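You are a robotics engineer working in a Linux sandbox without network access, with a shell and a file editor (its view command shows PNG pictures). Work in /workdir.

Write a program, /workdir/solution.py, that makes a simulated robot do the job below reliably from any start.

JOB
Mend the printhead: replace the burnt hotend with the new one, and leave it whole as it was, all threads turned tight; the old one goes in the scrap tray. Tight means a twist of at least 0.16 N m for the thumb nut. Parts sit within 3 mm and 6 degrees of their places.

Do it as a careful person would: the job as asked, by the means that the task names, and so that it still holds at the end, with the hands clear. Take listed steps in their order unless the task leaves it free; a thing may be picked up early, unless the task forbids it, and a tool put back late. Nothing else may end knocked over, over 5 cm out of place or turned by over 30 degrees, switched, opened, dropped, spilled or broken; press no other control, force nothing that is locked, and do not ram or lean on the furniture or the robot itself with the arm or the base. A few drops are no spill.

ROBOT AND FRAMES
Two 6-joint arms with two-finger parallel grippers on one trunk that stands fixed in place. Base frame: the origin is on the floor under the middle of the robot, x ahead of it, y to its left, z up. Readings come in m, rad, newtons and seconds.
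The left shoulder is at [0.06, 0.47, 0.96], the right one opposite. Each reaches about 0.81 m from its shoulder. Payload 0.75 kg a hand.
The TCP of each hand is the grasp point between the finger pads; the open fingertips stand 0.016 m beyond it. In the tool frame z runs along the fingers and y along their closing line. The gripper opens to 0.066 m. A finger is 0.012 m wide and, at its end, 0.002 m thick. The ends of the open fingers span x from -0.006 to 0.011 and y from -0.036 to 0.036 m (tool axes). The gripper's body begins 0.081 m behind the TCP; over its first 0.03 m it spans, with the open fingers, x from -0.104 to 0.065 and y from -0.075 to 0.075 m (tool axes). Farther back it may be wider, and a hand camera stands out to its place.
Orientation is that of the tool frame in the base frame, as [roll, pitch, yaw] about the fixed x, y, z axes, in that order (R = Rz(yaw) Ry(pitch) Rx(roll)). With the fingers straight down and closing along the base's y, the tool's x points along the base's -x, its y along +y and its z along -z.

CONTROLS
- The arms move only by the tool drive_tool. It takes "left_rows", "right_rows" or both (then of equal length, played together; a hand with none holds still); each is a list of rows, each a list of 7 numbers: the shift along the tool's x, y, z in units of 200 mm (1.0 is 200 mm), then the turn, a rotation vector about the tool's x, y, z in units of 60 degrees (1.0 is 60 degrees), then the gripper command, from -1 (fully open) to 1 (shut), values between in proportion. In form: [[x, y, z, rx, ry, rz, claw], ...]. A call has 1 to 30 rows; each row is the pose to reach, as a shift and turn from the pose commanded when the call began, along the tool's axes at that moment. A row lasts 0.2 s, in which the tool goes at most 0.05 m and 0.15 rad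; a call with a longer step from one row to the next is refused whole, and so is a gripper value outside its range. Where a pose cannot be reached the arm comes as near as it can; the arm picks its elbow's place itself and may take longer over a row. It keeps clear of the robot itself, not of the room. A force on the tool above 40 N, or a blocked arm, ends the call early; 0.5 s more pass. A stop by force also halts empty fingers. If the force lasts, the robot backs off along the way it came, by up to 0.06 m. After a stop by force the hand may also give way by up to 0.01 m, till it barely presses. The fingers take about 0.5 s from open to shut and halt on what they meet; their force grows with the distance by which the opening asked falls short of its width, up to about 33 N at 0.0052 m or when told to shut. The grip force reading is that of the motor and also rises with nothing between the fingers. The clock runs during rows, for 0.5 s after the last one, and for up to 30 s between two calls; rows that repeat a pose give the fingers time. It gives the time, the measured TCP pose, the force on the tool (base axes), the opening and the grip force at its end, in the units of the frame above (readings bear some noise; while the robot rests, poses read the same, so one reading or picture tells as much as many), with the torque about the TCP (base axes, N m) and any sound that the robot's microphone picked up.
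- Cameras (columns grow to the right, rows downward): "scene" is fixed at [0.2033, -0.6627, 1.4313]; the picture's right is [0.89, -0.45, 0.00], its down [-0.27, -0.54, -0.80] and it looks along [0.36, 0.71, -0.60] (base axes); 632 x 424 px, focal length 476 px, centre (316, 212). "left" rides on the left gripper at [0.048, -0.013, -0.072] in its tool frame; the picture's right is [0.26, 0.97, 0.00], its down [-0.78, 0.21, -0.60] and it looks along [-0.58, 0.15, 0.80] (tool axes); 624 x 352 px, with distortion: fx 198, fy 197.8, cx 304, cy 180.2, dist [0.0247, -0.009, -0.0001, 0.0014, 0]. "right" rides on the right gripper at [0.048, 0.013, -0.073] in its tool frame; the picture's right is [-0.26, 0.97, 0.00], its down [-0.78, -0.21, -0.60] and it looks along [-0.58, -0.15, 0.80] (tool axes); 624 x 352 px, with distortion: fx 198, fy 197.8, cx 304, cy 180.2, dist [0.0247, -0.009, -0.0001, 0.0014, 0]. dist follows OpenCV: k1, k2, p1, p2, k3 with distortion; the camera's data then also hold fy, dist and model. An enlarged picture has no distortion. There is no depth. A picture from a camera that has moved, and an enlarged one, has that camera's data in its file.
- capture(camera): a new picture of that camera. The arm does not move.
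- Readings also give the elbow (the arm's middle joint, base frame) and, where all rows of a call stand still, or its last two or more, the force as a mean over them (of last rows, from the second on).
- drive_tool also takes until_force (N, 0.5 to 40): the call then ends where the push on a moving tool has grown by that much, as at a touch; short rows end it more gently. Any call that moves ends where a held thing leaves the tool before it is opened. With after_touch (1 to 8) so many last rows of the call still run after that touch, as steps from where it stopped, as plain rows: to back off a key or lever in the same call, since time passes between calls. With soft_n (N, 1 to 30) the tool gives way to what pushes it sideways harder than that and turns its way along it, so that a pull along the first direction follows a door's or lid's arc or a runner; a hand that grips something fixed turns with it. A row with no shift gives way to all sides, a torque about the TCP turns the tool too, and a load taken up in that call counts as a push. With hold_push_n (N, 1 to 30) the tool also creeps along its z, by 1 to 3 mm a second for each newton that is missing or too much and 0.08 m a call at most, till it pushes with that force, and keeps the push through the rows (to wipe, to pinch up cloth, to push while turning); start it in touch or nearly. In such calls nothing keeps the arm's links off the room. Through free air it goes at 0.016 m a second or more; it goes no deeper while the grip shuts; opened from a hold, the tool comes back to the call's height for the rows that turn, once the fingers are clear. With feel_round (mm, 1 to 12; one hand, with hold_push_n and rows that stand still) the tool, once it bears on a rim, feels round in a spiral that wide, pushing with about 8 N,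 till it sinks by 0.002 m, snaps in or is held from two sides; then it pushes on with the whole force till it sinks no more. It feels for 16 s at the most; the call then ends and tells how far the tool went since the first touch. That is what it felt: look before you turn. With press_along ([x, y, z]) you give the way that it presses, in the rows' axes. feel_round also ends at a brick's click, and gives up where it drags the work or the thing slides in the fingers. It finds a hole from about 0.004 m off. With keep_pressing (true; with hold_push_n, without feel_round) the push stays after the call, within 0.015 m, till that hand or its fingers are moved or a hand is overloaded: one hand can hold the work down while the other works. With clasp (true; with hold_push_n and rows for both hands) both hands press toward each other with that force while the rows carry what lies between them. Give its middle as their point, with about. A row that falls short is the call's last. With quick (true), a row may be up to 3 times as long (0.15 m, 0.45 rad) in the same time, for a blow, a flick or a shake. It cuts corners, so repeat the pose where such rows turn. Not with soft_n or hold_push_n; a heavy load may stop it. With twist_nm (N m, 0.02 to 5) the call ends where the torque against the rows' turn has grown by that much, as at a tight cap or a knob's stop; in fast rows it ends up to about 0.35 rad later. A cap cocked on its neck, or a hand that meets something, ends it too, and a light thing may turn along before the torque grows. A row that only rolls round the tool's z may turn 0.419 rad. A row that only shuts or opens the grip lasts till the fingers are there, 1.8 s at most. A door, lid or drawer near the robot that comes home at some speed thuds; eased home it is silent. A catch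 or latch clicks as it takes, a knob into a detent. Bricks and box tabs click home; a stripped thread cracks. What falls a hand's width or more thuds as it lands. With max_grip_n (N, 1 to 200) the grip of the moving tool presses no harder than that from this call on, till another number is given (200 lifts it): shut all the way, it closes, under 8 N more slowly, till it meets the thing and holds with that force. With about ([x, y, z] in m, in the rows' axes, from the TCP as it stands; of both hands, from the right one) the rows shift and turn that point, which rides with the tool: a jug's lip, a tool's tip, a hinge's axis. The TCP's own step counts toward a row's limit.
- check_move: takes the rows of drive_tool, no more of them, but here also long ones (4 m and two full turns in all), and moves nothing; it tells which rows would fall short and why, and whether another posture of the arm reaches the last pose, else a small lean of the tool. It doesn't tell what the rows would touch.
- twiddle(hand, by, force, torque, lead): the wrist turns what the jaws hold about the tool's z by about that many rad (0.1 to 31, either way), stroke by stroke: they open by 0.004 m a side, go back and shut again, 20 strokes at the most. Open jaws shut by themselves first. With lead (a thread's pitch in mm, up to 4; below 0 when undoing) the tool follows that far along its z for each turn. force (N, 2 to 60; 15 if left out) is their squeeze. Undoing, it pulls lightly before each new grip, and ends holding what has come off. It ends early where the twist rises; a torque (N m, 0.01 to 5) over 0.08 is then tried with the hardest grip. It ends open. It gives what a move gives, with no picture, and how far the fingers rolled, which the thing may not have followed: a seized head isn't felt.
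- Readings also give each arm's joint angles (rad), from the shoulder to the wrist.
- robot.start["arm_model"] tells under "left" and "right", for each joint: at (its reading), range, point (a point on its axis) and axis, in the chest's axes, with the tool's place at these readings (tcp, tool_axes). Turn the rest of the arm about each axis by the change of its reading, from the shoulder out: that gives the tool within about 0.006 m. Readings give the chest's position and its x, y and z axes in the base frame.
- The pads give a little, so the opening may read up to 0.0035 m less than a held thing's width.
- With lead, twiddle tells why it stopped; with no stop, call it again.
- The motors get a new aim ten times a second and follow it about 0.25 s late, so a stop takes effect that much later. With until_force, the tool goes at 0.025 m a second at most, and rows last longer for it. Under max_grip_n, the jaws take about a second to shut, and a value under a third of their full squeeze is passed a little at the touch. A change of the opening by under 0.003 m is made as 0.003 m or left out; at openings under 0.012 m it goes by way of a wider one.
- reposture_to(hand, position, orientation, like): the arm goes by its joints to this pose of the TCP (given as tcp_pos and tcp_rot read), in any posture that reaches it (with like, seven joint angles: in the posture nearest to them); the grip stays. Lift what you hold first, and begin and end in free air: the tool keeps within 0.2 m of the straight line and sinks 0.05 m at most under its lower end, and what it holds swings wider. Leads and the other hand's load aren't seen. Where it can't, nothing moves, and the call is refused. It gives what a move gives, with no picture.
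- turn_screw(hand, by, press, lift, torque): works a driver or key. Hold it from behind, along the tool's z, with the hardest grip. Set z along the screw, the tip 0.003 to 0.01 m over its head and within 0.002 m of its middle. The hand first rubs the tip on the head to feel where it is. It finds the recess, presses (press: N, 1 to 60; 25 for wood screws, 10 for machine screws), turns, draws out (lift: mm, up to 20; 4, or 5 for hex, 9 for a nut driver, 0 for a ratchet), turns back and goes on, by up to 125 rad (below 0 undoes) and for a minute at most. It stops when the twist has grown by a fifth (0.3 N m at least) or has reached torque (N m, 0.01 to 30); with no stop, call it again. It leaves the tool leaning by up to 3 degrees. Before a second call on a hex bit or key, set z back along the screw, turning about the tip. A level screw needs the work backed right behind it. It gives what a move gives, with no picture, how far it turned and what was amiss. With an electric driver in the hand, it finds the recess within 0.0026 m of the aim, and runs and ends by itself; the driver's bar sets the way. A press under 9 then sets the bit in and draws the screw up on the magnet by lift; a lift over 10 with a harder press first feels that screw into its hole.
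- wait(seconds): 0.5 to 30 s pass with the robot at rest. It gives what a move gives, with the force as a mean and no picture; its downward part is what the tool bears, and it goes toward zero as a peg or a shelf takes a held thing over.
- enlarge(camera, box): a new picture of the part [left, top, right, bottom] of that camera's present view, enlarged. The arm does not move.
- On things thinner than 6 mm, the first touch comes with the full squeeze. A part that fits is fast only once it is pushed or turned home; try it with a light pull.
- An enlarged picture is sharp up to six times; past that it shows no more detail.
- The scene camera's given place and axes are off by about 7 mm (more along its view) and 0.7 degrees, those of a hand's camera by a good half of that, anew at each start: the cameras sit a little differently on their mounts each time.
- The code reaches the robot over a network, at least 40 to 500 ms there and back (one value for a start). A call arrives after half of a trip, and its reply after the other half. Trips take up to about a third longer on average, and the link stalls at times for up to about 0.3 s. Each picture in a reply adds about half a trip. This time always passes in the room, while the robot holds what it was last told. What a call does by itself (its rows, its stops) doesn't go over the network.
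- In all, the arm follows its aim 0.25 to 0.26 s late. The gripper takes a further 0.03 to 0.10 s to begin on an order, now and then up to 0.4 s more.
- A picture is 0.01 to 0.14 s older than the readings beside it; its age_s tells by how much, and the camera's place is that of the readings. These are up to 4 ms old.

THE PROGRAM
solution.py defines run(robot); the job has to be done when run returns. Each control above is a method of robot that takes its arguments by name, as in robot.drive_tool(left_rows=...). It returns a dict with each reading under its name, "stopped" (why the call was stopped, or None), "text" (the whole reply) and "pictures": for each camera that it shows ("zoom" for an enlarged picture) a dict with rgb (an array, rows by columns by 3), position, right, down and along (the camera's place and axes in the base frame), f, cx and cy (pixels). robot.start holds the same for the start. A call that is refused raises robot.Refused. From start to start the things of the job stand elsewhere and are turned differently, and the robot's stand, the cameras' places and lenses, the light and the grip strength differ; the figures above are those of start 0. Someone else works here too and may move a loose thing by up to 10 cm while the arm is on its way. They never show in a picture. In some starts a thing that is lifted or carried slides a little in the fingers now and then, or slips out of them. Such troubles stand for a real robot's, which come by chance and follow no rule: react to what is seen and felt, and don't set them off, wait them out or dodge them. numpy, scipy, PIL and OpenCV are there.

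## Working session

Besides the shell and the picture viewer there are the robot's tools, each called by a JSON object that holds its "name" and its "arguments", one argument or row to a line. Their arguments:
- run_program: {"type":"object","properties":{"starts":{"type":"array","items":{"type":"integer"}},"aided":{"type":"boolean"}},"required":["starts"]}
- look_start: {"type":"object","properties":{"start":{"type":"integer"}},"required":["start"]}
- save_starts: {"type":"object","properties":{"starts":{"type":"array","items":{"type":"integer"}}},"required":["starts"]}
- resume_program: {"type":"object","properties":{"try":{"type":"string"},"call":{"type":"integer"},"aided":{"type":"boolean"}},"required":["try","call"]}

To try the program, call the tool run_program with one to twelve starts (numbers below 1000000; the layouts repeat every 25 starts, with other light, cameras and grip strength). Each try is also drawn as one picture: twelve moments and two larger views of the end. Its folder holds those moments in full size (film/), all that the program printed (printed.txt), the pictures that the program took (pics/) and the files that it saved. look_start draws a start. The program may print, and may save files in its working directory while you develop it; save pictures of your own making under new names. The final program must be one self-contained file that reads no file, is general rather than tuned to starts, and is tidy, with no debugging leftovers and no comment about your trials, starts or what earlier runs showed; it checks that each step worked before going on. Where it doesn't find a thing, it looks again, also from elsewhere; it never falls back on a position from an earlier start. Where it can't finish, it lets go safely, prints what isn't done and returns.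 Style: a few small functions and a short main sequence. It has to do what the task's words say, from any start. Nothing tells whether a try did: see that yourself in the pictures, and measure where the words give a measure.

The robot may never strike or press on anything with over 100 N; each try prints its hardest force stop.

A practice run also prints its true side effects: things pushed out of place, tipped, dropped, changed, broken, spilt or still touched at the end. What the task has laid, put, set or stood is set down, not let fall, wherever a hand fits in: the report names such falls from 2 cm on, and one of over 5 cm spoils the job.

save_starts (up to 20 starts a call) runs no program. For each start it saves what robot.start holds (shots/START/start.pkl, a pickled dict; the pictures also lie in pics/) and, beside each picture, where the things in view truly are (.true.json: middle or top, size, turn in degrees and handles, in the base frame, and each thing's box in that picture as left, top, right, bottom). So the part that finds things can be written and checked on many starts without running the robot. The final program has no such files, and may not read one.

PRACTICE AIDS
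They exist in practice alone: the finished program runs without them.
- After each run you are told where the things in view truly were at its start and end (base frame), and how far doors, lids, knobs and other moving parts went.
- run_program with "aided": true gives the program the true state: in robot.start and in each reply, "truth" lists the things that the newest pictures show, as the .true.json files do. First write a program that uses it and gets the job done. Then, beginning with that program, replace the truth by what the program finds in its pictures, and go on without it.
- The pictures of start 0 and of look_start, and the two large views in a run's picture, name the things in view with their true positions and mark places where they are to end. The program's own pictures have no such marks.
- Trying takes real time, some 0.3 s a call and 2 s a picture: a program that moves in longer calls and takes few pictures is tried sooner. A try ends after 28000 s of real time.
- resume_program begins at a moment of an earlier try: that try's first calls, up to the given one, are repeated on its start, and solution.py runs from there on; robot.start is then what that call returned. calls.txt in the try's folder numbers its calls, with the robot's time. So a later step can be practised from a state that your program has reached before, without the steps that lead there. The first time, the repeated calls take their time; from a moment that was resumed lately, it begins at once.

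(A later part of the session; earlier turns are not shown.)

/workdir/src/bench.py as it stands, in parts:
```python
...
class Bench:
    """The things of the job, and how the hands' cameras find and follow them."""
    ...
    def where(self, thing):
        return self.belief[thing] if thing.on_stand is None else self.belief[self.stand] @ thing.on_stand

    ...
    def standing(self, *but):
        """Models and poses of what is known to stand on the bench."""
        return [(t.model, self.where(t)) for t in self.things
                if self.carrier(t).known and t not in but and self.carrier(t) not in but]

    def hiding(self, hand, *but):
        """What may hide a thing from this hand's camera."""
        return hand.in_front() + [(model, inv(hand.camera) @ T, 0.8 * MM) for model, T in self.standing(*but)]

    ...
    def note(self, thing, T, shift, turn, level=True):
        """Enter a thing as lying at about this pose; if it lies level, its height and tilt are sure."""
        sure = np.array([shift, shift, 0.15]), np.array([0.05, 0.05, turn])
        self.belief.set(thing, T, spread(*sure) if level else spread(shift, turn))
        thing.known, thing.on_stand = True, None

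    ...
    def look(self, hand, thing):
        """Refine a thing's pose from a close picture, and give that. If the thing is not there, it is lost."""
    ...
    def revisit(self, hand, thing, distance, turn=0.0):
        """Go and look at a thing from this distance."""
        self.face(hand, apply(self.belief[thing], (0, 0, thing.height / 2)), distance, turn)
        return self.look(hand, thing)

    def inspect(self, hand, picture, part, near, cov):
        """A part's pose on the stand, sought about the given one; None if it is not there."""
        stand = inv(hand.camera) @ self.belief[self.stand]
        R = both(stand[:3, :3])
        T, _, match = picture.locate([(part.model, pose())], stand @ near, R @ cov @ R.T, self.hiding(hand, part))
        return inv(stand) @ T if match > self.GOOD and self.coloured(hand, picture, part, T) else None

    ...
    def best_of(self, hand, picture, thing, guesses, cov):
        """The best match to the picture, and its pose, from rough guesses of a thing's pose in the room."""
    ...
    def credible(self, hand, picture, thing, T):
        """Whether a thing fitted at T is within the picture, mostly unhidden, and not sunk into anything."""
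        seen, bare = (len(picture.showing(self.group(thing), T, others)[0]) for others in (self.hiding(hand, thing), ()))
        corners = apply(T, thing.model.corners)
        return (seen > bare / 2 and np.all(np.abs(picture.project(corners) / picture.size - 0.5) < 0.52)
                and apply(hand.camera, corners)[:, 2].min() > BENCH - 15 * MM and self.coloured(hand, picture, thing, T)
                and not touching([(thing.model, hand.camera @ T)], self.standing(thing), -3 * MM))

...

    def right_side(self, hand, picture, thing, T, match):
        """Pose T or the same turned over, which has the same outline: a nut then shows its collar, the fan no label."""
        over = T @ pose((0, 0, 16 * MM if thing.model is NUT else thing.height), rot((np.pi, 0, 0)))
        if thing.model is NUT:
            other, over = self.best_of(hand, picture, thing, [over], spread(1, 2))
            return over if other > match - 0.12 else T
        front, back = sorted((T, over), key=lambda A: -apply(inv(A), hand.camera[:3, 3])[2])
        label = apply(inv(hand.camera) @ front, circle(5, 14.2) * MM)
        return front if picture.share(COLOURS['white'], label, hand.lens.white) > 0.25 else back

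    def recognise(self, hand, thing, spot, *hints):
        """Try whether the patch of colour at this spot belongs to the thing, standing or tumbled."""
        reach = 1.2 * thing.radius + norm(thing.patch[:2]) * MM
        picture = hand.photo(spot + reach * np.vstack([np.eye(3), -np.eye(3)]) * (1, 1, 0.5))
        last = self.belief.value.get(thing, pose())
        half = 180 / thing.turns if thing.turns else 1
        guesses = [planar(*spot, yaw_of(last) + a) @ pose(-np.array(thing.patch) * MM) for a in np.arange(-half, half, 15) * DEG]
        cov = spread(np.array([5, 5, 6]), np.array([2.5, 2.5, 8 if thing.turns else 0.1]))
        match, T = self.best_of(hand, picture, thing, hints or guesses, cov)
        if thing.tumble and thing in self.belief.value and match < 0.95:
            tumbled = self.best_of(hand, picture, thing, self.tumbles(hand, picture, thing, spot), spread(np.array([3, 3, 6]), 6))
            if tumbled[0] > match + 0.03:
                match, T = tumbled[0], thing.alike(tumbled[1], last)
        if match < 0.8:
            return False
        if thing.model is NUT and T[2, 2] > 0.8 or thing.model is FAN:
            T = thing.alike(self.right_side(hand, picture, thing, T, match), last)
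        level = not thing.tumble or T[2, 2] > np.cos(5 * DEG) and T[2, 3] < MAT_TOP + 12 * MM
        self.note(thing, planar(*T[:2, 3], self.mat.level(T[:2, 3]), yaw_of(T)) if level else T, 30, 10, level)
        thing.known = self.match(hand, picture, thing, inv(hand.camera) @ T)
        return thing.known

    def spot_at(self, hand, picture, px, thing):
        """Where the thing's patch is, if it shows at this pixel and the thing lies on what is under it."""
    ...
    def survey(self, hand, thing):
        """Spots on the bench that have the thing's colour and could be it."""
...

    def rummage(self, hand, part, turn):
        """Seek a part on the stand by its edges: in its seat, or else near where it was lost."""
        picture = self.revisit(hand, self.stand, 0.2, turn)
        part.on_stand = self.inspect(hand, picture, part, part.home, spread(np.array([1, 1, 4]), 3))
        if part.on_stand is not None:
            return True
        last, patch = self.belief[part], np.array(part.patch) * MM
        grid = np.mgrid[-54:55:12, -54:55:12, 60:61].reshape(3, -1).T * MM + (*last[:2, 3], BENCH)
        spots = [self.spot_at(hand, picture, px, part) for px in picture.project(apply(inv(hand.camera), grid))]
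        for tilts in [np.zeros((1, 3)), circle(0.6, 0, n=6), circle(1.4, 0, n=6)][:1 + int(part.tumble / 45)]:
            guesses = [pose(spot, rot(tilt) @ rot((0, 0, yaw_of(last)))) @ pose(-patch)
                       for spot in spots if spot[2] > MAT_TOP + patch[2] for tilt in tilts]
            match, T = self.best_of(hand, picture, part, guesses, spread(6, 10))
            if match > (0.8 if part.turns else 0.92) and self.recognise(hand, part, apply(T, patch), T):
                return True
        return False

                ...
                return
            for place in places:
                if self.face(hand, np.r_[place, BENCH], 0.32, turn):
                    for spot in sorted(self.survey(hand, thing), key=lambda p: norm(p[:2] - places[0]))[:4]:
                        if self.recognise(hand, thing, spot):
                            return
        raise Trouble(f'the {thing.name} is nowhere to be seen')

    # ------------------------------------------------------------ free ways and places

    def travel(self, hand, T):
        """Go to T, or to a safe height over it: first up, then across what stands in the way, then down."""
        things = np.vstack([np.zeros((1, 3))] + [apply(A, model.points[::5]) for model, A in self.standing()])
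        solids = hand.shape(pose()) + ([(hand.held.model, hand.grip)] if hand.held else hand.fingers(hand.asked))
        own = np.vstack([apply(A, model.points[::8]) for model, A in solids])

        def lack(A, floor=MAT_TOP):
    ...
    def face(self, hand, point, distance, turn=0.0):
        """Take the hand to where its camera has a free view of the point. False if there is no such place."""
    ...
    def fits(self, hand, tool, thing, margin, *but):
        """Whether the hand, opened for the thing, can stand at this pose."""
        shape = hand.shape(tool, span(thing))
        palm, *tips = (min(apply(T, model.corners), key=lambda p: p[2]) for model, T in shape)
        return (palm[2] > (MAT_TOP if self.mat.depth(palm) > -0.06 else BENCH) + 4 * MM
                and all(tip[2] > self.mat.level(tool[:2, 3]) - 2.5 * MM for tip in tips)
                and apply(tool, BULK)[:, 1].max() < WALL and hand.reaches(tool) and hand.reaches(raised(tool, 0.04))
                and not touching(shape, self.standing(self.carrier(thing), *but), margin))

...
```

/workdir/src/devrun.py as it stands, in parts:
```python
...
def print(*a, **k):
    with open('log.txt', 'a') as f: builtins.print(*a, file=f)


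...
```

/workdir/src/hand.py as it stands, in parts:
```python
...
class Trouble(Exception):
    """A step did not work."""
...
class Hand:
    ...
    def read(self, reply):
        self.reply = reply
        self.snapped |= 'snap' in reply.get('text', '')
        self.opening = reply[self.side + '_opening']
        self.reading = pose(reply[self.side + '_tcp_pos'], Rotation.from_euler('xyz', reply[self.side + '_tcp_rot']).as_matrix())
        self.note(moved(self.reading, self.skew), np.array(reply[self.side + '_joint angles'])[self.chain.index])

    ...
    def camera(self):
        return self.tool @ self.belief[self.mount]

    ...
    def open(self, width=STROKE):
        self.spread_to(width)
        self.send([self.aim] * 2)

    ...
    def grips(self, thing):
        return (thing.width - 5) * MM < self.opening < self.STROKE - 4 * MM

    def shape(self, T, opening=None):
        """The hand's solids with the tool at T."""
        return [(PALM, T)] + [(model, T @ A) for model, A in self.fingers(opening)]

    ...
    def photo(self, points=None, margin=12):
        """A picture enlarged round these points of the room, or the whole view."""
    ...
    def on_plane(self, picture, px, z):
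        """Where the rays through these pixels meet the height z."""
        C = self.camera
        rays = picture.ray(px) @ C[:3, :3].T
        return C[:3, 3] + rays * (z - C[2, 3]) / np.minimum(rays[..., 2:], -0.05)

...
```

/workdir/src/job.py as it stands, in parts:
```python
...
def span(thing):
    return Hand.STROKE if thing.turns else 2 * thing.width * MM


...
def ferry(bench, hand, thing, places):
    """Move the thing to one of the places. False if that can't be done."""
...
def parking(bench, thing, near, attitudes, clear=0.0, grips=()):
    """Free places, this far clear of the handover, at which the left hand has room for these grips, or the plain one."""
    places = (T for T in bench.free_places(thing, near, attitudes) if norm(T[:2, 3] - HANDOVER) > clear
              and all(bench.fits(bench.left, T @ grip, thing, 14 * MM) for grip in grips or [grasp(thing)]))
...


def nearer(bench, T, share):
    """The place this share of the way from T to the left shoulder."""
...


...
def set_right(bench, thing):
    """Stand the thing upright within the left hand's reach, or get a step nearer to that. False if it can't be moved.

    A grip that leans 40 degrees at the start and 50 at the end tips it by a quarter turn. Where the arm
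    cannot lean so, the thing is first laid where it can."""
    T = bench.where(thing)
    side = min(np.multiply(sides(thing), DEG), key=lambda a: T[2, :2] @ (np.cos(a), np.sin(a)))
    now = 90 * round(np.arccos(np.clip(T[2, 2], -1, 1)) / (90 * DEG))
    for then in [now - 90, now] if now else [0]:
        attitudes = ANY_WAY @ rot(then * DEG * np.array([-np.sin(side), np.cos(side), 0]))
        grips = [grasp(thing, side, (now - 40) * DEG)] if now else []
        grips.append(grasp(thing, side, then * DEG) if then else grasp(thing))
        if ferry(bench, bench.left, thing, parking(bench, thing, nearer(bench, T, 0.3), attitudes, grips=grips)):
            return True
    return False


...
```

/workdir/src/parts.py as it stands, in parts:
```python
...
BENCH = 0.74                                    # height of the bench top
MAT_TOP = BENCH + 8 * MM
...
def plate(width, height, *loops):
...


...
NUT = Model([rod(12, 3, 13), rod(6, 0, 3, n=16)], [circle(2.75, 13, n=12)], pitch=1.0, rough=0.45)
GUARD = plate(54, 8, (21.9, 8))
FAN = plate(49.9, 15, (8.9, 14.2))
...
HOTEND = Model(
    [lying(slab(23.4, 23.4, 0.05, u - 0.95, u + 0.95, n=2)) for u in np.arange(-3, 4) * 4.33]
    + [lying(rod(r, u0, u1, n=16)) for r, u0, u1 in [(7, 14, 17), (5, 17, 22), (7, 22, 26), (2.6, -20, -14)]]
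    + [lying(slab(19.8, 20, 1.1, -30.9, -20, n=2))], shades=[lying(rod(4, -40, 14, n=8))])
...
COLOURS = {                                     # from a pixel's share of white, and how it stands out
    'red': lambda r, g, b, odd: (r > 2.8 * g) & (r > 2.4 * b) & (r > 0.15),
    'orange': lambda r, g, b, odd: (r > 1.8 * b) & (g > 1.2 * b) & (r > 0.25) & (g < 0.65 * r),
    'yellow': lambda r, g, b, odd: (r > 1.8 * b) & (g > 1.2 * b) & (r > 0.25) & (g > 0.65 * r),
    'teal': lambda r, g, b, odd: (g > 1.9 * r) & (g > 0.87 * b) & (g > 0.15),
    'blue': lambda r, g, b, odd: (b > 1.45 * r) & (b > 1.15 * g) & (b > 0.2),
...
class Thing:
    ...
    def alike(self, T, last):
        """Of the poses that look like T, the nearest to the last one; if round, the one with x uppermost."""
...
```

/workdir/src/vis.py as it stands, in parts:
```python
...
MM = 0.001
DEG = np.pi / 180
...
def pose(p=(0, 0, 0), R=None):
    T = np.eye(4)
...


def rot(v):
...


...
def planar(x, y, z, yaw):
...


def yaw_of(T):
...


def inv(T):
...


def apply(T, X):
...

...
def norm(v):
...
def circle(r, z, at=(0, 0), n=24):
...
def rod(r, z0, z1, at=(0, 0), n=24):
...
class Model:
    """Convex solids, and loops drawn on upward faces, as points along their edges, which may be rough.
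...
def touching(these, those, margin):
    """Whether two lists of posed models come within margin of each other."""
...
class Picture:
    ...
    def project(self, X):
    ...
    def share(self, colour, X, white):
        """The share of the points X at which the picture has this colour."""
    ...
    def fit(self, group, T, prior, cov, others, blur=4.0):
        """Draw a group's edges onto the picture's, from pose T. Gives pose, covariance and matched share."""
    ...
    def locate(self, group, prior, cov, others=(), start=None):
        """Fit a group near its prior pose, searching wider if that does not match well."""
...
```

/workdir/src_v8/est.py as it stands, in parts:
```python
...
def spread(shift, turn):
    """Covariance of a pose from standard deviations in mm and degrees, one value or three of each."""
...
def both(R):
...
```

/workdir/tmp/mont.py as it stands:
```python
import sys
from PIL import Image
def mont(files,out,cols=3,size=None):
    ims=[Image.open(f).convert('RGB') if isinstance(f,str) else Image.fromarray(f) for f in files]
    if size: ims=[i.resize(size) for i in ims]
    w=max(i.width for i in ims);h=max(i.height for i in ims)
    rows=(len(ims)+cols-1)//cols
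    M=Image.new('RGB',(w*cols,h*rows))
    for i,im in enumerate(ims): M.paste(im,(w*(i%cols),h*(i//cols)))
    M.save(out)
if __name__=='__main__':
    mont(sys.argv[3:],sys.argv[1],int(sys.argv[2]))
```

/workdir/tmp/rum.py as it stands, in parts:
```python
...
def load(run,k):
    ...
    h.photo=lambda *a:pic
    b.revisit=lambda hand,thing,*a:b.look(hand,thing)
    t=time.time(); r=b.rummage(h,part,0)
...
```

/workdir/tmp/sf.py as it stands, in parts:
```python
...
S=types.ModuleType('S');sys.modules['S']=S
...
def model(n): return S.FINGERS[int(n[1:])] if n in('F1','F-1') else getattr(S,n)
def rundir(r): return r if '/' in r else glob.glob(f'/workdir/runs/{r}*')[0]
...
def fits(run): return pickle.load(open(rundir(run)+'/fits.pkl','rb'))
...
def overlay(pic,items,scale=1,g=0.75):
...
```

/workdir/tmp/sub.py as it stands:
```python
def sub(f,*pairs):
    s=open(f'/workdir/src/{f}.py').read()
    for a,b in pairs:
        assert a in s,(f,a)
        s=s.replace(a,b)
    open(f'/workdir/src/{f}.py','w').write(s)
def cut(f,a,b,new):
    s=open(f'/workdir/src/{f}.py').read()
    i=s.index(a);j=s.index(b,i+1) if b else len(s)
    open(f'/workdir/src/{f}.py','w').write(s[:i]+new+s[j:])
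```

View /workdir/tmp/a.png

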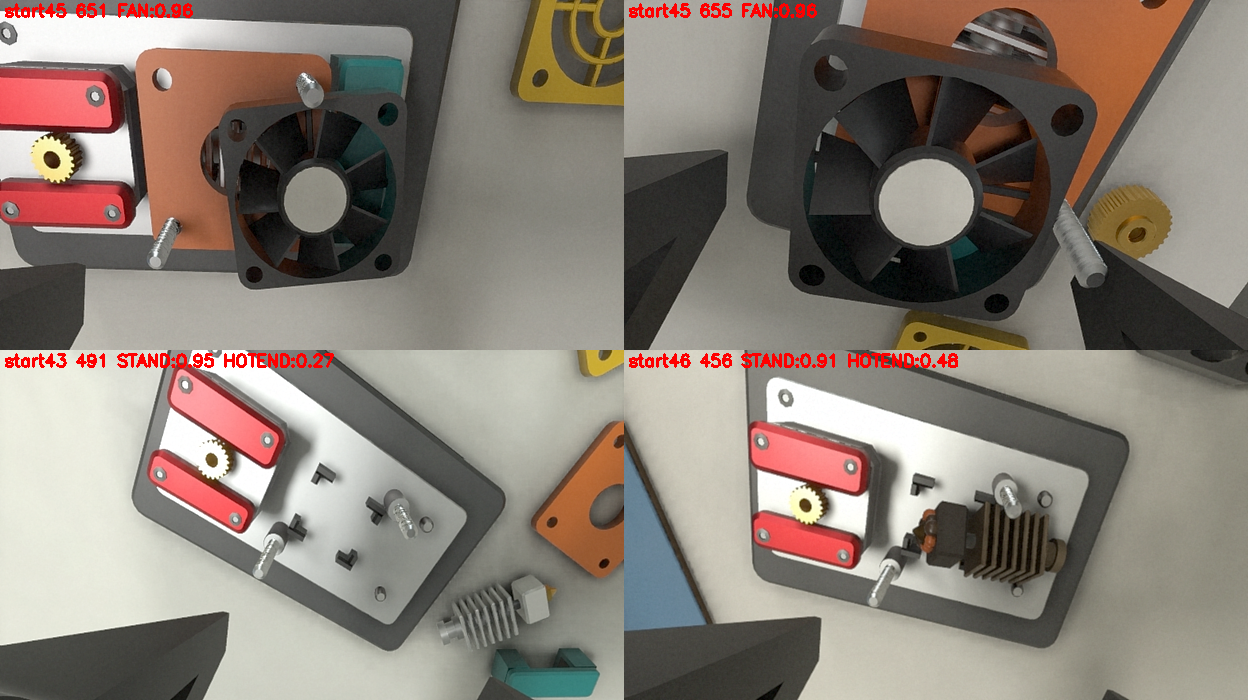

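```bash
cd /workdir; python3 - <<'E'
import glob,re,collections
d=collections.defaultdict(list)
for f in glob.glob('/workdir/runs/04*_start*/log.txt'):
    for l in open(f):
        m=re.match(r'  load \d+ (.*) (\d\.\d\d) \[.* open (\S+)',l)
        if m: d[m[1]].append(float(m[3]))
for k,v in d.items(): v.sort(); print(k,len(v),v[:3],v[len(v)//2],v[-5:])
E
PYTHONPATH=tmp python3 - <<'E'
from sub import *
cut('bench',"    def right_side(","    def recognise(",'''    def right_side(self, hand, picture, thing, T):
        """Pose T or the same turned over, which has the same outline: a nut then shows its collar, the fan no label."""
        over = T @ pose((0, 0, 16 * MM if thing.model is NUT else thing.height), rot((np.pi, 0, 0)))
        front, back = sorted((T, over), key=lambda A: -apply(inv(A), hand.camera[:3, 3])[2])
        seen = inv(hand.camera) @ front
        if thing.model is NUT:
            return back if picture.fit([(COLLAR, pose())], seen, seen, spread(0.4, 0.5), (), 2)[2] > 0.5 else front
        return front if picture.share(COLOURS['white'], apply(seen, circle(5, 14.2) * MM), hand.lens.white) > 0.25 else back

''')
sub('bench',("""        if thing.model is NUT and T[2, 2] > 0.8 or thing.model is FAN:
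            T = thing.alike(self.right_side(hand, picture, thing, T, match), last)
        level = not thing.tumble or T[2, 2] > np.cos(5 * DEG) and T[2, 3] < MAT_TOP + 12 * MM
        self.note(thing, planar(*T[:2, 3], self.mat.level(T[:2, 3]), yaw_of(T)) if level else T, 30, 10, level)
        thing.known = self.match(hand, picture, thing, inv(hand.camera) @ T)
        return thing.known
""","""        if thing.model is NUT and abs(T[2, 2]) > 0.6 or thing.model is FAN:
            T = thing.alike(self.right_side(hand, picture, thing, T), last)
        flat = planar(*T[:2, 3], self.mat.level(T[:2, 3]), yaw_of(T))
        level = not thing.tumble or (T[2, 2] > np.cos(5 * DEG) and T[2, 3] < MAT_TOP + 12 * MM
                                     and not touching([(thing.model, flat)], self.standing(thing), -2 * MM))
        self.note(thing, flat if level else T, 30, 10, level)
        thing.known = self.match(hand, picture, thing, inv(hand.camera) @ T)
        if thing.known and not level:
            with contextlib.suppress(Trouble):
                for turn in (0.6, -0.6):
                    self.revisit(hand, thing, 0.18, turn)
        return thing.known
"""),
("        return inv(stand) @ T if match > self.GOOD and","        return inv(stand) @ T if match > (self.GOOD if part.turns else 0.8) and"),
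("""        shape = hand.shape(tool, span(thing))
        palm, *tips = (min(apply(T, model.corners), key=lambda p: p[2]) for model, T in shape)
""","""        shape = hand.shape(tool, span(thing)) + hand.shape(tool, thing.width * MM + 2 * margin)[1:]
        palm, *tips = (min(apply(T, model.corners), key=lambda p: p[2]) for model, T in shape[:3])
"""),
('''"""Whether the hand, opened for the thing, can stand at this pose."""''','''"""Whether the hand can stand at this pose and close on the thing."""'''))
cut('bench',"    def rummage(","    # ------------------------------------------------------------ free ways",'''    def in_seat(self, hand, part, turn):
        picture = self.revisit(hand, self.stand, 0.2, turn)
        part.on_stand = self.inspect(hand, picture, part, part.home, spread(np.array([1, 1, 4]), 3))
        return part.on_stand is not None

    def rummage(self, hand, part, turn):
        """Seek a part that was lost at the stand by its edges alone: as it hung, then turned, then tilted."""
        picture = self.revisit(hand, self.stand, 0.24, turn)
        last, patch = self.belief[part], np.array(part.patch) * MM
        grid = np.mgrid[-66:67:12, -66:67:12, 60:61].reshape(3, -1).T * MM + (*last[:2, 3], BENCH)
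        spots = [self.spot_at(hand, picture, px, part) for px in picture.project(apply(inv(hand.camera), grid))]
        spins = np.outer((-25, 25, -50, 50), (0, 0, DEG))[:4 * (part.turns > 0)]
        for turns in [np.zeros((1, 3)), spins, circle(0.6, 0, n=6), circle(1.4, 0, n=6)][:2 + int(part.tumble / 45)]:
            guesses = [pose(spot, rot(v) @ rot((0, 0, yaw_of(last)))) @ pose(-patch) for spot in spots for v in turns]
            match, T = self.best_of(hand, picture, part, guesses, spread(6, 10))
            if match > (0.8 if part.turns else 0.92) and self.recognise(hand, part, apply(T, patch), T):
                return True
        return False

    def scan(self, hand, thing, place, turn, near):
        """Look at a place, and try the spots there that could be the thing, the nearest first."""
        spots = self.survey(hand, thing) if self.face(hand, np.r_[place, BENCH], 0.32, turn) else []
        return any(self.recognise(hand, thing, spot) for spot in sorted(spots, key=lambda p: norm(p[:2] - near))[:4])

    def find(self, hand, thing, first=0):
        """Search for a thing, first where it was last, then all over this hand's part of the bench."""
        places = [self.belief[thing][:2, 3]] if thing in self.belief.value else []
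        places += self.LOOKOUTS[hand.side][first:] + self.LOOKOUTS[hand.side][:first]
        astray = hand is self.left and self.astray(thing)
        for turn in (0, 0.8, -0.8):
            if (astray and self.in_seat(hand, thing, turn) or any(self.scan(hand, thing, p, turn, places[0]) for p in places)
                    or astray and self.rummage(hand, thing, turn)):
                return
        raise Trouble(f'the {thing.name} is nowhere to be seen')

''')
sub('parts',("GUARD = plate(","COLLAR = Model([rod(6, 13, 16, n=16)], pitch=0.6)                 # of a nut that lies upside down\nGUARD = plate("))
E
cd tmp; sed -i "s/b.revisit=lambda hand,thing,\*a:b.look(hand,thing)/b.revisit=lambda hand,thing,*a:b.look(hand,thing)/" rum.py; cat > e.py <<'E'
from sf import *
import time
_b=S.Bench.best_of
def bo(self,hand,pic,thing,guesses,cov):
    t=time.time(); m,T=_b(self,hand,pic,thing,guesses,cov)
    print('  best_of',len(guesses),round(m,2),None if T is None else (S.apply(S.inv(self.belief[self.stand])@T,(0,0,thing.height/2))*1e3,T[2,2].round(2)),round(time.time()-t,1)); return m,T
S.Bench.best_of=bo
exec(open('rum.py').read())
E
(OMP_NUM_THREADS=1 python3 e.py 045_start46 458 456 > /tmp/o1 &  OMP_NUM_THREADS=1 python3 e.py 045_start43 493 491 >/tmp/o2; wait; cat /tmp/o1 /tmp/o2)
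```

```text
thumb nut 312 [0.0218, 0.0218, 0.0218] 0.0221 [0.0225, 0.0225, 0.0225, 0.0225, 0.0225]
fan guard 155 [0.053, 0.053, 0.053] 0.0531 [0.0533, 0.0533, 0.0533, 0.0533, 0.0533]
fan 158 [0.049, 0.049, 0.049] 0.0491 [0.0493, 0.0493, 0.0493, 0.0493, 0.0534]
clamp plate 158 [0.053, 0.053, 0.053] 0.0531 [0.0533, 0.0533, 0.0533, 0.0533, 0.0533]
air duct 289 [0.0508, 0.0508, 0.0508] 0.0512 [0.0515, 0.0515, 0.0515, 0.0525, 0.0525]
burnt hotend 134 [0.0227, 0.0227, 0.0227] 0.0229 [0.023, 0.023, 0.023, 0.0496, 0.0496]
new hotend 176 [0.0227, 0.0228, 0.0228] 0.023 [0.0497, 0.0497, 0.0497, 0.0497, 0.0497]
  best_of 144 0.71 (array([-20.57,  -6.38,  54.51]), np.float64(0.85)) 14.1
  best_of 576 0.69 (array([-26.  ,  -4.9 ,  33.43]), np.float64(0.99)) 54.4
  best_of 864 0.74 (array([-13.58,  -5.09,  57.77]), np.float64(0.51)) 83.3
456 False 152.8 [564.16 235.53 846.08] 1 [([0.651, 0.061, 0.76], 90), ([0.606, 0.301, 0.781], 75)]
  best_of 144 0.61 (array([-90.11,   7.09,  14.23]), np.float64(0.94)) 19.1
  best_of 576 0.62 (array([-94.19,   0.98,  14.42]), np.float64(0.97)) 73.6
  best_of 864 0.69 (array([-81.9 ,   4.72,  37.33]), np.float64(0.72)) 115.0
491 False 208.6 [560.31 363.04 847.3 ] 0 [([0.608, 0.452, 0.752], 90)]
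```

```bash
cd /workdir; PYTHONPATH=tmp python3 - <<'E'
from sub import *
sub('bench',("np.mgrid[-66:67:12, -66:67:12, 60:61]","np.mgrid[-91:92:14, -91:92:14, 60:61]"),
("        spins = np.outer((-25, 25, -50, 50), (0, 0, DEG))[:4 * (part.turns > 0)]\n","        spins = np.outer(np.arange(30, 360 / (part.turns or 12), 30), (0, 0, DEG))\n"),
("match, T = self.best_of(hand, picture, part, guesses, spread(6, 10))","match, T = self.best_of(hand, picture, part, guesses, spread(6, 11))"),
("        grid = np.mgrid[-91:92:14, -91:92:14, 60:61].reshape(3, -1).T * MM + (*last[:2, 3], BENCH)\n","        grid = np.mgrid[-112:113:14, -84:85:14, 40:41].reshape(3, -1).T * MM + (10 * MM, 0, 0)\n"),
("picture.project(apply(inv(hand.camera), grid))]","picture.project(apply(inv(hand.camera) @ self.belief[self.stand], grid))]"),
("        picture = self.revisit(hand, self.stand, 0.24, turn)\n","""        self.revisit(hand, self.stand, 0.24, turn)
        grid = apply(self.belief[self.stand], np.mgrid[-116:131:14, -84:85:14, 30:31].reshape(3, -1).T * MM)
        picture = hand.photo(grid)
"""),
("        grid = np.mgrid[-112:113:14, -84:85:14, 40:41].reshape(3, -1).T * MM + (10 * MM, 0, 0)\n",""),
("picture.project(apply(inv(hand.camera) @ self.belief[self.stand], grid))]","picture.project(apply(inv(hand.camera), grid))]"))
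sub('hand',("""        return (thing.width - 5) * MM < self.opening < self.STROKE - 4 * MM
""","""        return (thing.width - 5) * MM < self.opening < (53 if thing.model is HOTEND else thing.width + 2) * MM
"""))
E
cd tmp; (OMP_NUM_THREADS=1 python3 e.py 045_start46 458 456 > /tmp/o1 &  OMP_NUM_THREADS=1 python3 e.py 045_start43 493 491 >/tmp/o2; wait; cat /tmp/o1 /tmp/o2)
```

```text
  best_of 234 0.7 (array([-32.03,  -3.65,  38.16]), np.float64(0.96)) 23.0
  best_of 2574 0.87 (array([-26.37,   1.72,  31.73]), np.float64(0.9)) 252.0
  best_of 1 0.93 (array([-26.24,   0.12,  36.24]), np.float64(0.85)) 0.2
  best_of 16 0.42 (array([104.36,  27.92,  31.02]), np.float64(0.54)) 1.8
456 True 278.6 [604.08 305.67 776.56] 32 [([0.651, 0.061, 0.76], 90), ([0.606, 0.301, 0.781], 75)]
  best_of 234 0.6 (array([ 52.08, -10.94,  71.21]), np.float64(0.9)) 23.3
  best_of 2574 0.67 (array([-98.09,   6.07,  13.36]), np.float64(0.92)) 257.3
  best_of 1404 0.67 (array([52.01, -7.26, 73.99]), np.float64(0.74)) 130.8
491 False 412.7 [560.31 363.04 847.3 ] 0 [([0.608, 0.452, 0.752], 90)]
```

```bash
cd /workdir/tmp; cat > e2.py <<'E'
import sys; sys.argv=['x','045_start43','493','491']
src=open('rum.py').read().replace("t=time.time()","dbg(b,h,pic,part);sys.exit()\n    t=time.time()")
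def dbg(b,h,pic,part):
    b.look(h,b.stand)
    St=b.belief[b.stand]; res=[]
    c=h.on_plane(pic,(497,265),0.752); print(c,S.apply(S.inv(St),c))
    for az in range(0,360,30):
        G=S.planar(*c,np.radians(az))@S.pose((0.007,0,-0.012))
        m,W=b.best_of(h,pic,part,[G],S.spread(6,11))
        if W is not None: print(az,round(m,2),S.apply(W,(-.007,0,.012))*1e3,W[:3,0],W[2,2]); res.append((m,S.inv(h.camera)@W))
    res.sort(key=lambda r:-r[0]); oth=b.hiding(h,part)
    mont([overlay(pic,[([(part.model,np.eye(4))],r[1],oth)],3)[600:1050,1200:1800] for r in res[:2]],'/workdir/tmp/a.png',2)
exec(src)
E
OMP_NUM_THREADS=1 python3 e2.py
```

```text
[0.61 0.45 0.75] [-0.11 -0.    0.01]
90 0.56 [607.47 433.23 742.31] [-0.05  0.95  0.31] 0.9491670332786083
```

View /workdir/tmp/a.png

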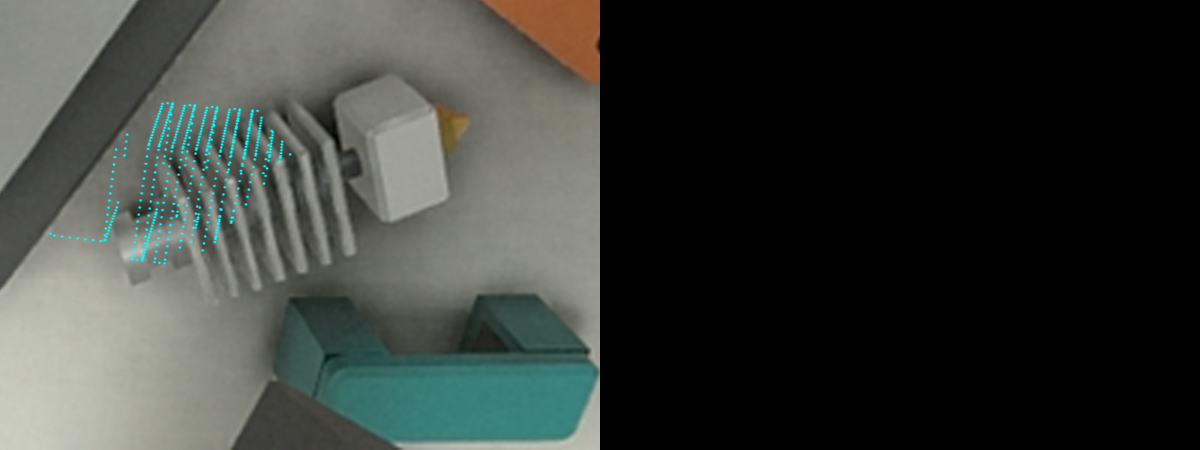

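```bash
cd /workdir; PYTHONPATH=tmp python3 - <<'E'
from sub import *
sub('bench',("""        corners = apply(T, thing.model.corners)
        return (seen""","""        corners = apply(T, thing.model.corners)
        shoved = [t for t in self.covers if t.on_stand is None and t.model is not thing.model]
        return (seen"""),("self.standing(thing), -3 * MM))","self.standing(thing, *shoved), -3 * MM))"),
('mostly unhidden, and not sunk into anything."""','mostly unhidden, and not sunk into the stand or its twin."""'))
sub('job',("""        if ferry(bench, bench.left, thing, parking(bench, thing, nearer(bench, T, 0.3), attitudes, grips=grips)):
""","""        if ferry(bench, bench.left, thing, parking(bench, thing, nearer(bench, T, 0.3), attitudes, clear, grips)):
"""),("""    now = 90 * round(""","""    clear = 0.15 * (thing is not bench.old and not bench.old.scrapped)
    now = 90 * round("""))
E
cd tmp; OMP_NUM_THREADS=1 python3 e2.py; sed -n '/^=== 10/,/^=== 11/p' ../runs/045_start44/log.txt | grep -v "  load\|survey\|sight\|on stand\|  dip\|recover\|match" | cut -c1-160 | head -60
```

```text
[0.61 0.45 0.75] [-0.11 -0.    0.01]
30 0.42 [615.39 454.33 758.2 ] [ 0.81  0.54 -0.25] 0.9434877988346079
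90 0.56 [607.47 433.23 742.31] [-0.05  0.95  0.31] 0.9491670332786083
240 0.54 [598.8  460.1  754.01] [ 0.11 -0.99  0.09] 0.9946055200122421
=== 10 put_on air duct
> pick_up call 538 t=1352.3 left air duct
> seat call 546 t=1363.7 left air duct
  DROP 549 air duct from [51. 23. 95.] to (array([ 57., 159.,  15.]), 180) stand [([0.57, 0.381, 0.782], -131.0)]
Trying again: DROPPED.
  inspect 555 air duct 0.48 None
  rummage 555 air duct False 85.6
  recognise 566 air duct [651. 239. 762.] True 179 [([0.658, 0.241, 0.755], 180)]
> pick_up call 566 t=1422.9 left air duct
> set_down call 582 t=1475.1 left
> pick_up call 588 t=1486.8 left air duct
> set_down call 597 t=1525.7 left
> pick_up call 604 t=1541.2 left air duct
> set_down call 615 t=1579.7 left
> pick_up call 622 t=1596.3 left air duct
> set_down call 634 t=1630.1 left
> pick_up call 641 t=1645.7 left air duct
> set_down call 654 t=1678.1 left
> pick_up call 661 t=1695.2 left air duct
> seat call 674 t=1721.0 left air duct
  jiggle 704 air duct [ 1.19  1.43 -1.41] dq [-2.   4.7 -3.7 -2.8 -2.8 -0.6]
  jiggle 716 air duct [ 2.54  4.42 -5.32] dq [-7.1 15.6 -8.5 -8.7 -6.9  0.2]
  # 750 ['stopped in row 6 (left hand): the force on the tool passed its limit at 46 N (the readings are from after the stop); the commanded pose is now the mea
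  inspect 753 air duct 0.45 None
Trying again: the air duct does not sit in its place.
  inspect 760 air duct 0.49 None
  rummage 760 air duct False 64.2
  recognise 763 air duct [648. 461. 762.] True 177 [([0.649, 0.461, 0.755], 180)]
> pick_up call 763 t=1907.9 left air duct
> set_down call 774 t=1954.8 left
> pick_up call 780 t=1968.7 left air duct
> set_down call 791 t=2007.3 left
> pick_up call 798 t=2022.5 left air duct
> set_down call 809 t=2056.3 left
> pick_up call 816 t=2071.9 left air duct
> set_down call 830 t=2106.1 left
> pick_up call 837 t=2122.7 left air duct
> seat call 848 t=2144.8 left air duct
  jiggle 862 air duct [-0.18 -0.01 -0.16] dq [-1.7  1.1 -1.5  5.1  2.4 -2.6]
  # 872 ['heard: snap']
  inspect 875 air duct 0.93 [ 0.04  0.01  0.74  0.16 -0.28 -0.09]
    air duct at [598.45 419.08 775.54] -129.6 | true ([0.6, 0.419, 0.776], -130.0, 0)
== checkpoint 11 call 875 time 2198.0 cpu 1019 08:30:27
=== 11 put_on clamp plate
```

```bash
cd /workdir/tmp; python3 - <<'E'
from sf import *
d=rundir('045_start44'); F=fits(d); L={l[0]:l for l in pickle.load(open(d+'/log.pkl','rb'))}
for f in F:
    if 560<f['call']<680 and f['group'][0][0]=='DUCT':
        C=S.pose(f['data']['position'],np.c_[f['data']['right'],f['data']['down'],f['data']['along']]);W=C@f['T']
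        print(f['call'],round(f['match'],2),W[:3,2],[(t['centre'],t['tilt'],t['yaw']) for t in L[f['call']][3].get('truth') or [] if 'duct' in t['name']])
E
cat > e2.py <<'E'
import sys; sys.argv=['x','045_start43','493','491']
src=open('rum.py').read().replace("t=time.time()","dbg(b,h,pic,part);sys.exit()\n    t=time.time()")
def dbg(b,h,pic,part):
    b.look(h,b.stand)
    St=b.belief[b.stand]; res=[]
    c=h.on_plane(pic,(497,265),0.752); to=S.inv(h.camera);R=S.both(to[:3,:3]);cov=R@S.spread(6,11)@R.T
    for az in (27,207):
      for oth in (b.hiding(h,part),()):
        G=S.planar(*c,np.radians(az))@S.pose((0.007,0,-0.012))
        T,_,m=pic.locate([(part.model,np.eye(4))],to@G,cov,oth); W=h.camera@T
        print(az,round(m,2),S.apply(W,(-.007,0,.012))*1e3,W[:3,0],W[2,2]); res.append((m,T,oth))
    mont([overlay(pic,[([(part.model,np.eye(4))],r[1],r[2]),([(b.duct.model,np.eye(4))],to@b.where(b.duct),())],3)[600:1050,1200:1800] for r in res],'/workdir/tmp/a.png',2)
exec(src)
E
python3 e2.py
```

```text
566 0.92 [ 0.01  0.01 -1.  ] [([0.658, 0.241, 0.755], 180, -140.0)]
568 0.93 [ 0.03  0.01 -1.  ] [([0.658, 0.241, 0.755], 180, -140.0)]
570 0.94 [ 0.03  0.01 -1.  ] [([0.658, 0.241, 0.755], 180, -140.0)]
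582 0.96 [ 0.02  0.02 -1.  ] [([0.654, 0.245, 0.77], 179, -140.0)]
584 1.0 [ 0.03 -0.02 -1.  ] [([0.472, 0.208, 0.776], 179, -180.0)]
588 0.99 [ 0.02 -0.01 -1.  ] [([0.474, 0.206, 0.755], 180, -179.0)]
591 0.92 [ 0.02  0.02 -1.  ] [([0.474, 0.206, 0.755], 180, -179.0)]
593 0.9 [ 0.02  0.02 -1.  ] [([0.474, 0.206, 0.755], 180, -179.0)]
597 0.86 [ 0.02  0.02 -1.  ] [([0.475, 0.205, 0.766], 180, -179.0)]
600 0.9 [ 0.03  0.   -1.  ] [([0.45, 0.206, 0.773], 179, 0.0)]
604 0.94 [ 0.03  0.01 -1.  ] [([0.452, 0.205, 0.755], 180, 0.0)]
606 0.97 [ 0.03  0.01 -1.  ] [([0.452, 0.205, 0.755], 180, 0.0)]
608 0.93 [ 0.03  0.01 -1.  ] [([0.452, 0.205, 0.755], 180, 0.0)]
615 0.82 [ 0.04  0.01 -1.  ] [([0.453, 0.205, 0.766], 180, 0.0)]
615 0.81 [ 0.04  0.01 -1.  ] [([0.453, 0.205, 0.766], 180, 0.0)]
615 0.81 [ 0.04  0.01 -1.  ] [([0.453, 0.205, 0.766], 180, 0.0)]
618 0.84 [ 0.02  0.02 -1.  ] [([0.452, 0.207, 0.774], 179, 180.0)]
618 0.86 [ 0.02  0.02 -1.  ] [([0.452, 0.207, 0.774], 179, 180.0)]
622 0.92 [ 0.02  0.02 -1.  ] [([0.452, 0.206, 0.755], 180, 180.0)]
624 0.93 [ 0.01 -0.01 -1.  ] [([0.452, 0.206, 0.755], 180, 180.0)]
626 0.95 [ 0.01 -0.01 -1.  ] [([0.452, 0.206, 0.755], 180, 180.0)]
634 0.96 [ 0.   -0.01 -1.  ] [([0.452, 0.207, 0.766], 180, -180.0)]
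637 0.94 [ 1.   -0.02  0.  ] [([0.467, 0.208, 0.769], 90, 129.0)]
641 0.94 [ 1.   -0.03 -0.  ] [([0.467, 0.207, 0.749], 90, 0.0)]
643 0.81 [ 1.   -0.    0.03] [([0.467, 0.207, 0.749], 90, 0.0)]
645 0.83 [ 1.   -0.    0.03] [([0.467, 0.207, 0.749], 90, 0.0)]
654 0.82 [ 1.   -0.01  0.03] [([0.466, 0.208, 0.756], 91, -11.0)]
654 0.82 [ 1.   -0.01  0.03] [([0.466, 0.208, 0.756], 91, -11.0)]
654 0.85 [ 1.   -0.   -0.06] [([0.466, 0.208, 0.756], 91, -11.0)]
657 0.85 [0.   0.01 1.  ] [([0.451, 0.218, 0.776], 0, 180.0)]
657 0.84 [0.08 0.   1.  ] [([0.451, 0.218, 0.776], 0, 180.0)]
657 0.85 [0.09 0.   1.  ] [([0.451, 0.218, 0.776], 0, 180.0)]
661 0.94 [0.01 0.   1.  ] [([0.451, 0.217, 0.755], 0, 179.0)]
665 1.0 [-0.03 -0.01  1.  ] [([0.451, 0.217, 0.755], 0, 179.0)]
667 1.0 [-0.03 -0.01  1.  ] [([0.451, 0.217, 0.755], 0, 179.0)]
674 0.99 [-0.04 -0.01  1.  ] [([0.452, 0.216, 0.768], 0, 180.0)]
678 0.99 [-0.01 -0.03  1.  ] [([0.603, 0.414, 0.848], 0, 49.0)]
27 0.68 [611.69 447.99 751.18] [ 0.72  0.54 -0.44] 0.8974644380378255
27 0.73 [607.49 453.94 750.36] [ 0.69  0.48 -0.54] 0.8404709997710067
207 0.72 [616.05 451.41 748.02] [-0.75 -0.52  0.4 ] 0.9089279842410188
207 0.75 [613.85 453.72 740.02] [-0.72 -0.47  0.51] 0.8589114603157026
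```

View /workdir/tmp/a.png

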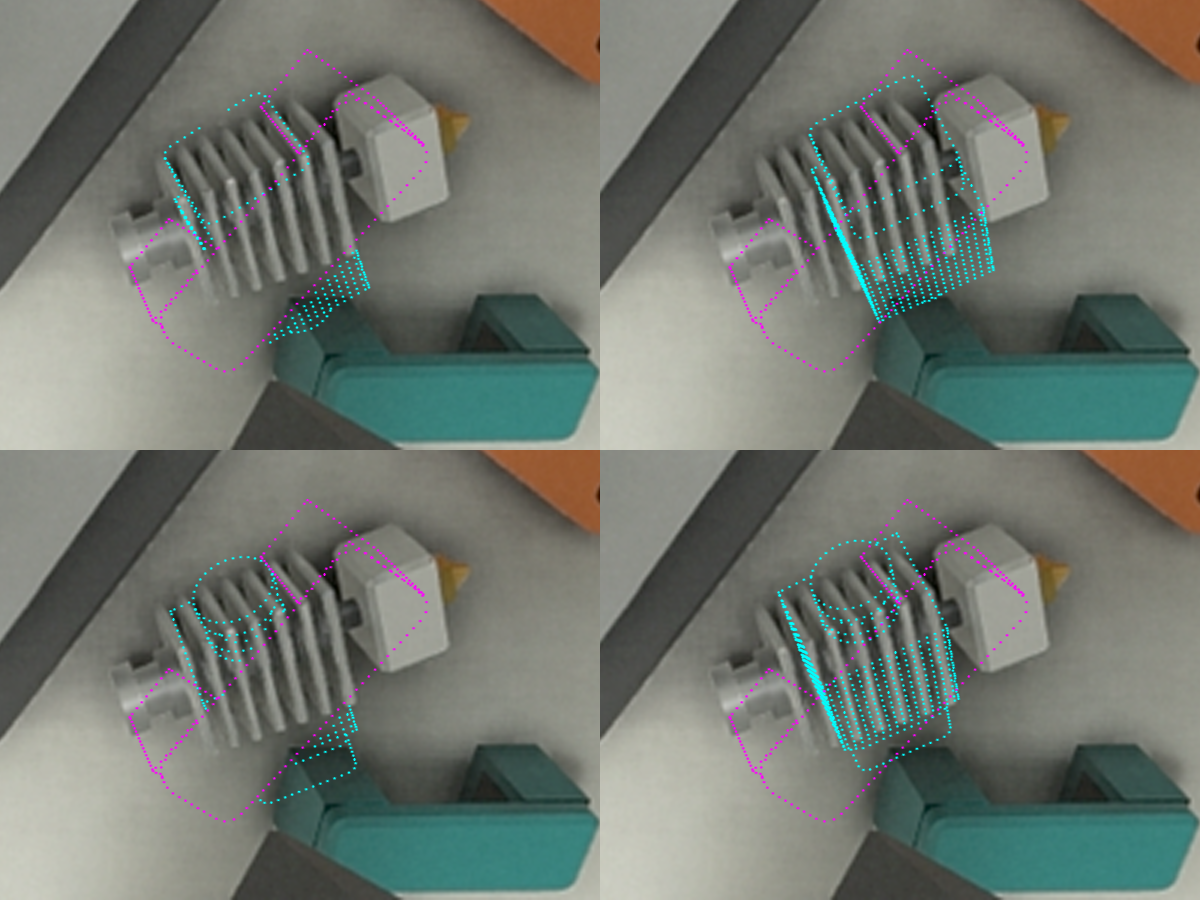

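```bash
cd /workdir; PYTHONPATH=tmp python3 - <<'E'
from sub import *
sub('bench',("""        shoved = [t for t in self.covers if t.on_stand is None and t.model is not thing.model]
""",""),("self.standing(thing, *shoved), -3 * MM))","self.standing(thing), -3 * MM))"),
('mostly unhidden, and not sunk into the stand or its twin."""','mostly unhidden, and not sunk into anything."""'),
("""            if (astray and self.in_seat(hand, thing, turn) or any(self.scan(hand, thing, p, turn, places[0]) for p in places)
                    or astray and self.rummage(hand, thing, turn)):
                return
""","""            if astray and self.in_seat(hand, thing, turn) or any(self.scan(hand, thing, p, turn, places[0]) for p in places):
                return
            self.take_stock(hand, places[0])
            if astray and self.rummage(hand, thing, turn):
                return
"""),
("""    def scan(self""",'''    def take_stock(self, hand, place):
        """Check on the parts that lie about a place: one that was shoved may be thought to hide another."""
        for part in self.covers:
            if part.known and norm(self.belief[part][:2, 3] - place) < 0.2:
                with contextlib.suppress(Trouble):
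                    self.revisit(hand, part, 0.25)

    def scan(self'''))
sub('job',("clear = 0.15 * (thing is not bench.old and not bench.old.scrapped)","clear = 0.15 * (thing.model is not HOTEND)"))
E
grep -n "known" src/*.py | grep -v "x[0-9]\|dev" | cut -c1-170; sed -n '/seat call 674/,/Trying again/p' runs/045_start44/log.txt | grep -v "> sight\|match" | cut -c1-150 | head -50
```

```text
src/bench.py:64:        """Models and poses of what is known to stand on the bench."""
src/bench.py:66:                if self.carrier(t).known and t not in but and self.carrier(t) not in but]
src/bench.py:75:        alike = [t for t in self.things if t is not thing and self.carrier(t).known and (plain or t.colour == thing.colour)]
src/bench.py:84:        lost = part.seat and not part.known and part.on_stand is None and part not in (self.left.held, self.right.held)
src/bench.py:91:        thing.known, thing.on_stand = True, None
src/bench.py:94:        """Enter a thing as no longer known; it was last at about T."""
src/bench.py:96:        thing.known = False
src/bench.py:123:        thing.known = False
src/bench.py:217:        thing.known = self.match(hand, picture, thing, inv(hand.camera) @ T)
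src/bench.py:218:        if thing.known and not level:
src/bench.py:222:        return thing.known
src/bench.py:270:            if part.known and norm(self.belief[part][:2, 3] - place) < 0.2:
src/job.py:229:        if not bench.stand.known:
src/job.py:242:    if bench.left.held is not thing and not bench.carrier(thing).known:
src/job.py:248:    loose = [t for t in [*bench.covers, bench.new] if t is not thing and t.known and t.on_stand is None]
src/job.py:467:    if not bench.tray.known:
src/job.py:509:    if not (hand.held and bench.stand.known) and hand.tool[2, 3] < BENCH + 0.13:
src/parts.py:99:    known: bool = False         # whether its pose on the bench is known
> seat call 674 t=1721.0 left air duct
  load 678 air duct 0.99 [-0.03 -0.02  0.27] [ 0.03  0.09 -0.1 ] open 0.0514
    on stand [ 2.65  3.21 73.45  0.3  -0.49 -0.4 ] F [3.0, -0.9, -0.5]
  load 681 air duct 1.00 [0.21 0.09 0.16] [-0.18  0.63  0.  ] open 0.0514
    on stand [ 0.93  3.47 21.1   0.36 -0.79  0.03] F [2.4, -0.7, 9.5]
  load 694 air duct 0.99 [ 2.41  0.16 -0.69] [-0.35  5.77  0.24] open 0.0514
    on stand [-0.96  4.8  20.86  1.98 -5.31  0.04] F [0.2, 0.6, 4.6]
  dip 703 air duct before [ 0.56 -0.64] h 13.8 after [2.55 0.65] [ 6.62  0.16 12.49] dq [-1.5  5.1 -4.7 -3.5 -2.9 -2.8] excess 32
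  jiggle 704 air duct [ 1.19  1.43 -1.41] dq [-2.   4.7 -3.7 -2.8 -2.8 -0.6]
  load 705 air duct 0.98 [ 4.62  0.41 -1.92] [-1.07 12.26  0.41] open 0.0514
    on stand [ -1.62   4.74  19.83   0.78 -11.46  -0.06] F [5.3, 0.7, 19.9]
  load 708 air duct 0.97 [0.02 0.07 0.05] [-0.14  0.23 -0.07] open 0.0514
    on stand [-1.57  4.88 21.48  0.77  0.63 -0.24] F [2.5, -1.2, 9.7]
  dip 715 air duct before [ 0.75 -0.2 ] h 14.1 after [4.48 2.32] [ 8.01  1.61 10.83] dq [ -1.7   8.8  -0.7 -17.  -13.7  -1.8] excess 28
  jiggle 716 air duct [ 2.54  4.42 -5.32] dq [-7.1 15.6 -8.5 -8.7 -6.9  0.2]
  load 717 air duct 0.68 [0. 0. 0.] [0. 0. 0.] open 0.0514
    on stand [-8.98 -0.17  2.55 -0.8   1.22 -0.97] F [5.2, 1.1, 19.8]
  load 720 air duct 0.67 [0. 0. 0.] [0. 0. 0.] open 0.0514
    on stand [-2.92 -4.61  6.4  -0.64 -0.17  0.07] F [-4.2, 2.2, 4.0]
  load 733 air duct 0.89 [ 6.36 -1.   -9.03] [ 2.56 27.31 -0.77] open 0.0514
    on stand [  6.47   4.07  19.43   2.93 -26.77  -1.33] F [1.7, 3.5, -2.0]
  load 736 air duct 0.82 [ 0.08  0.04 -0.04] [ 0.18 -0.15 -0.1 ] open 0.0514
    on stand [ 5.77  1.11  8.5  -0.05  0.05 -0.53] F [-1.3, 0.0, -0.7]
  dip 743 air duct before [ 0.44 -0.69] h 7.8 after [ 1.31 -0.32] [-0.75  0.46 -5.8 ] dq [-0.9 26.6  1.1 -6.8 -4.   1. ] excess 1
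  load 744 air duct 0.74 [1.95 0.3  0.68] [-0.27 16.96  0.59] open 0.0514
    on stand [  1.18  -0.54  -0.39  -1.03 -16.66   0.15] F [1.0, 0.2, 5.4]
  # 750 ['stopped in row 6 (left hand): the force on the tool passed its limit at 46 N (the readings are from after the stop); the commanded pose is n
  inspect 753 air duct 0.45 None
> recover call 753 t=1863.9 left
> recover call 756 t=1870.0 right
Trying again: the air duct does not sit in its place.
```

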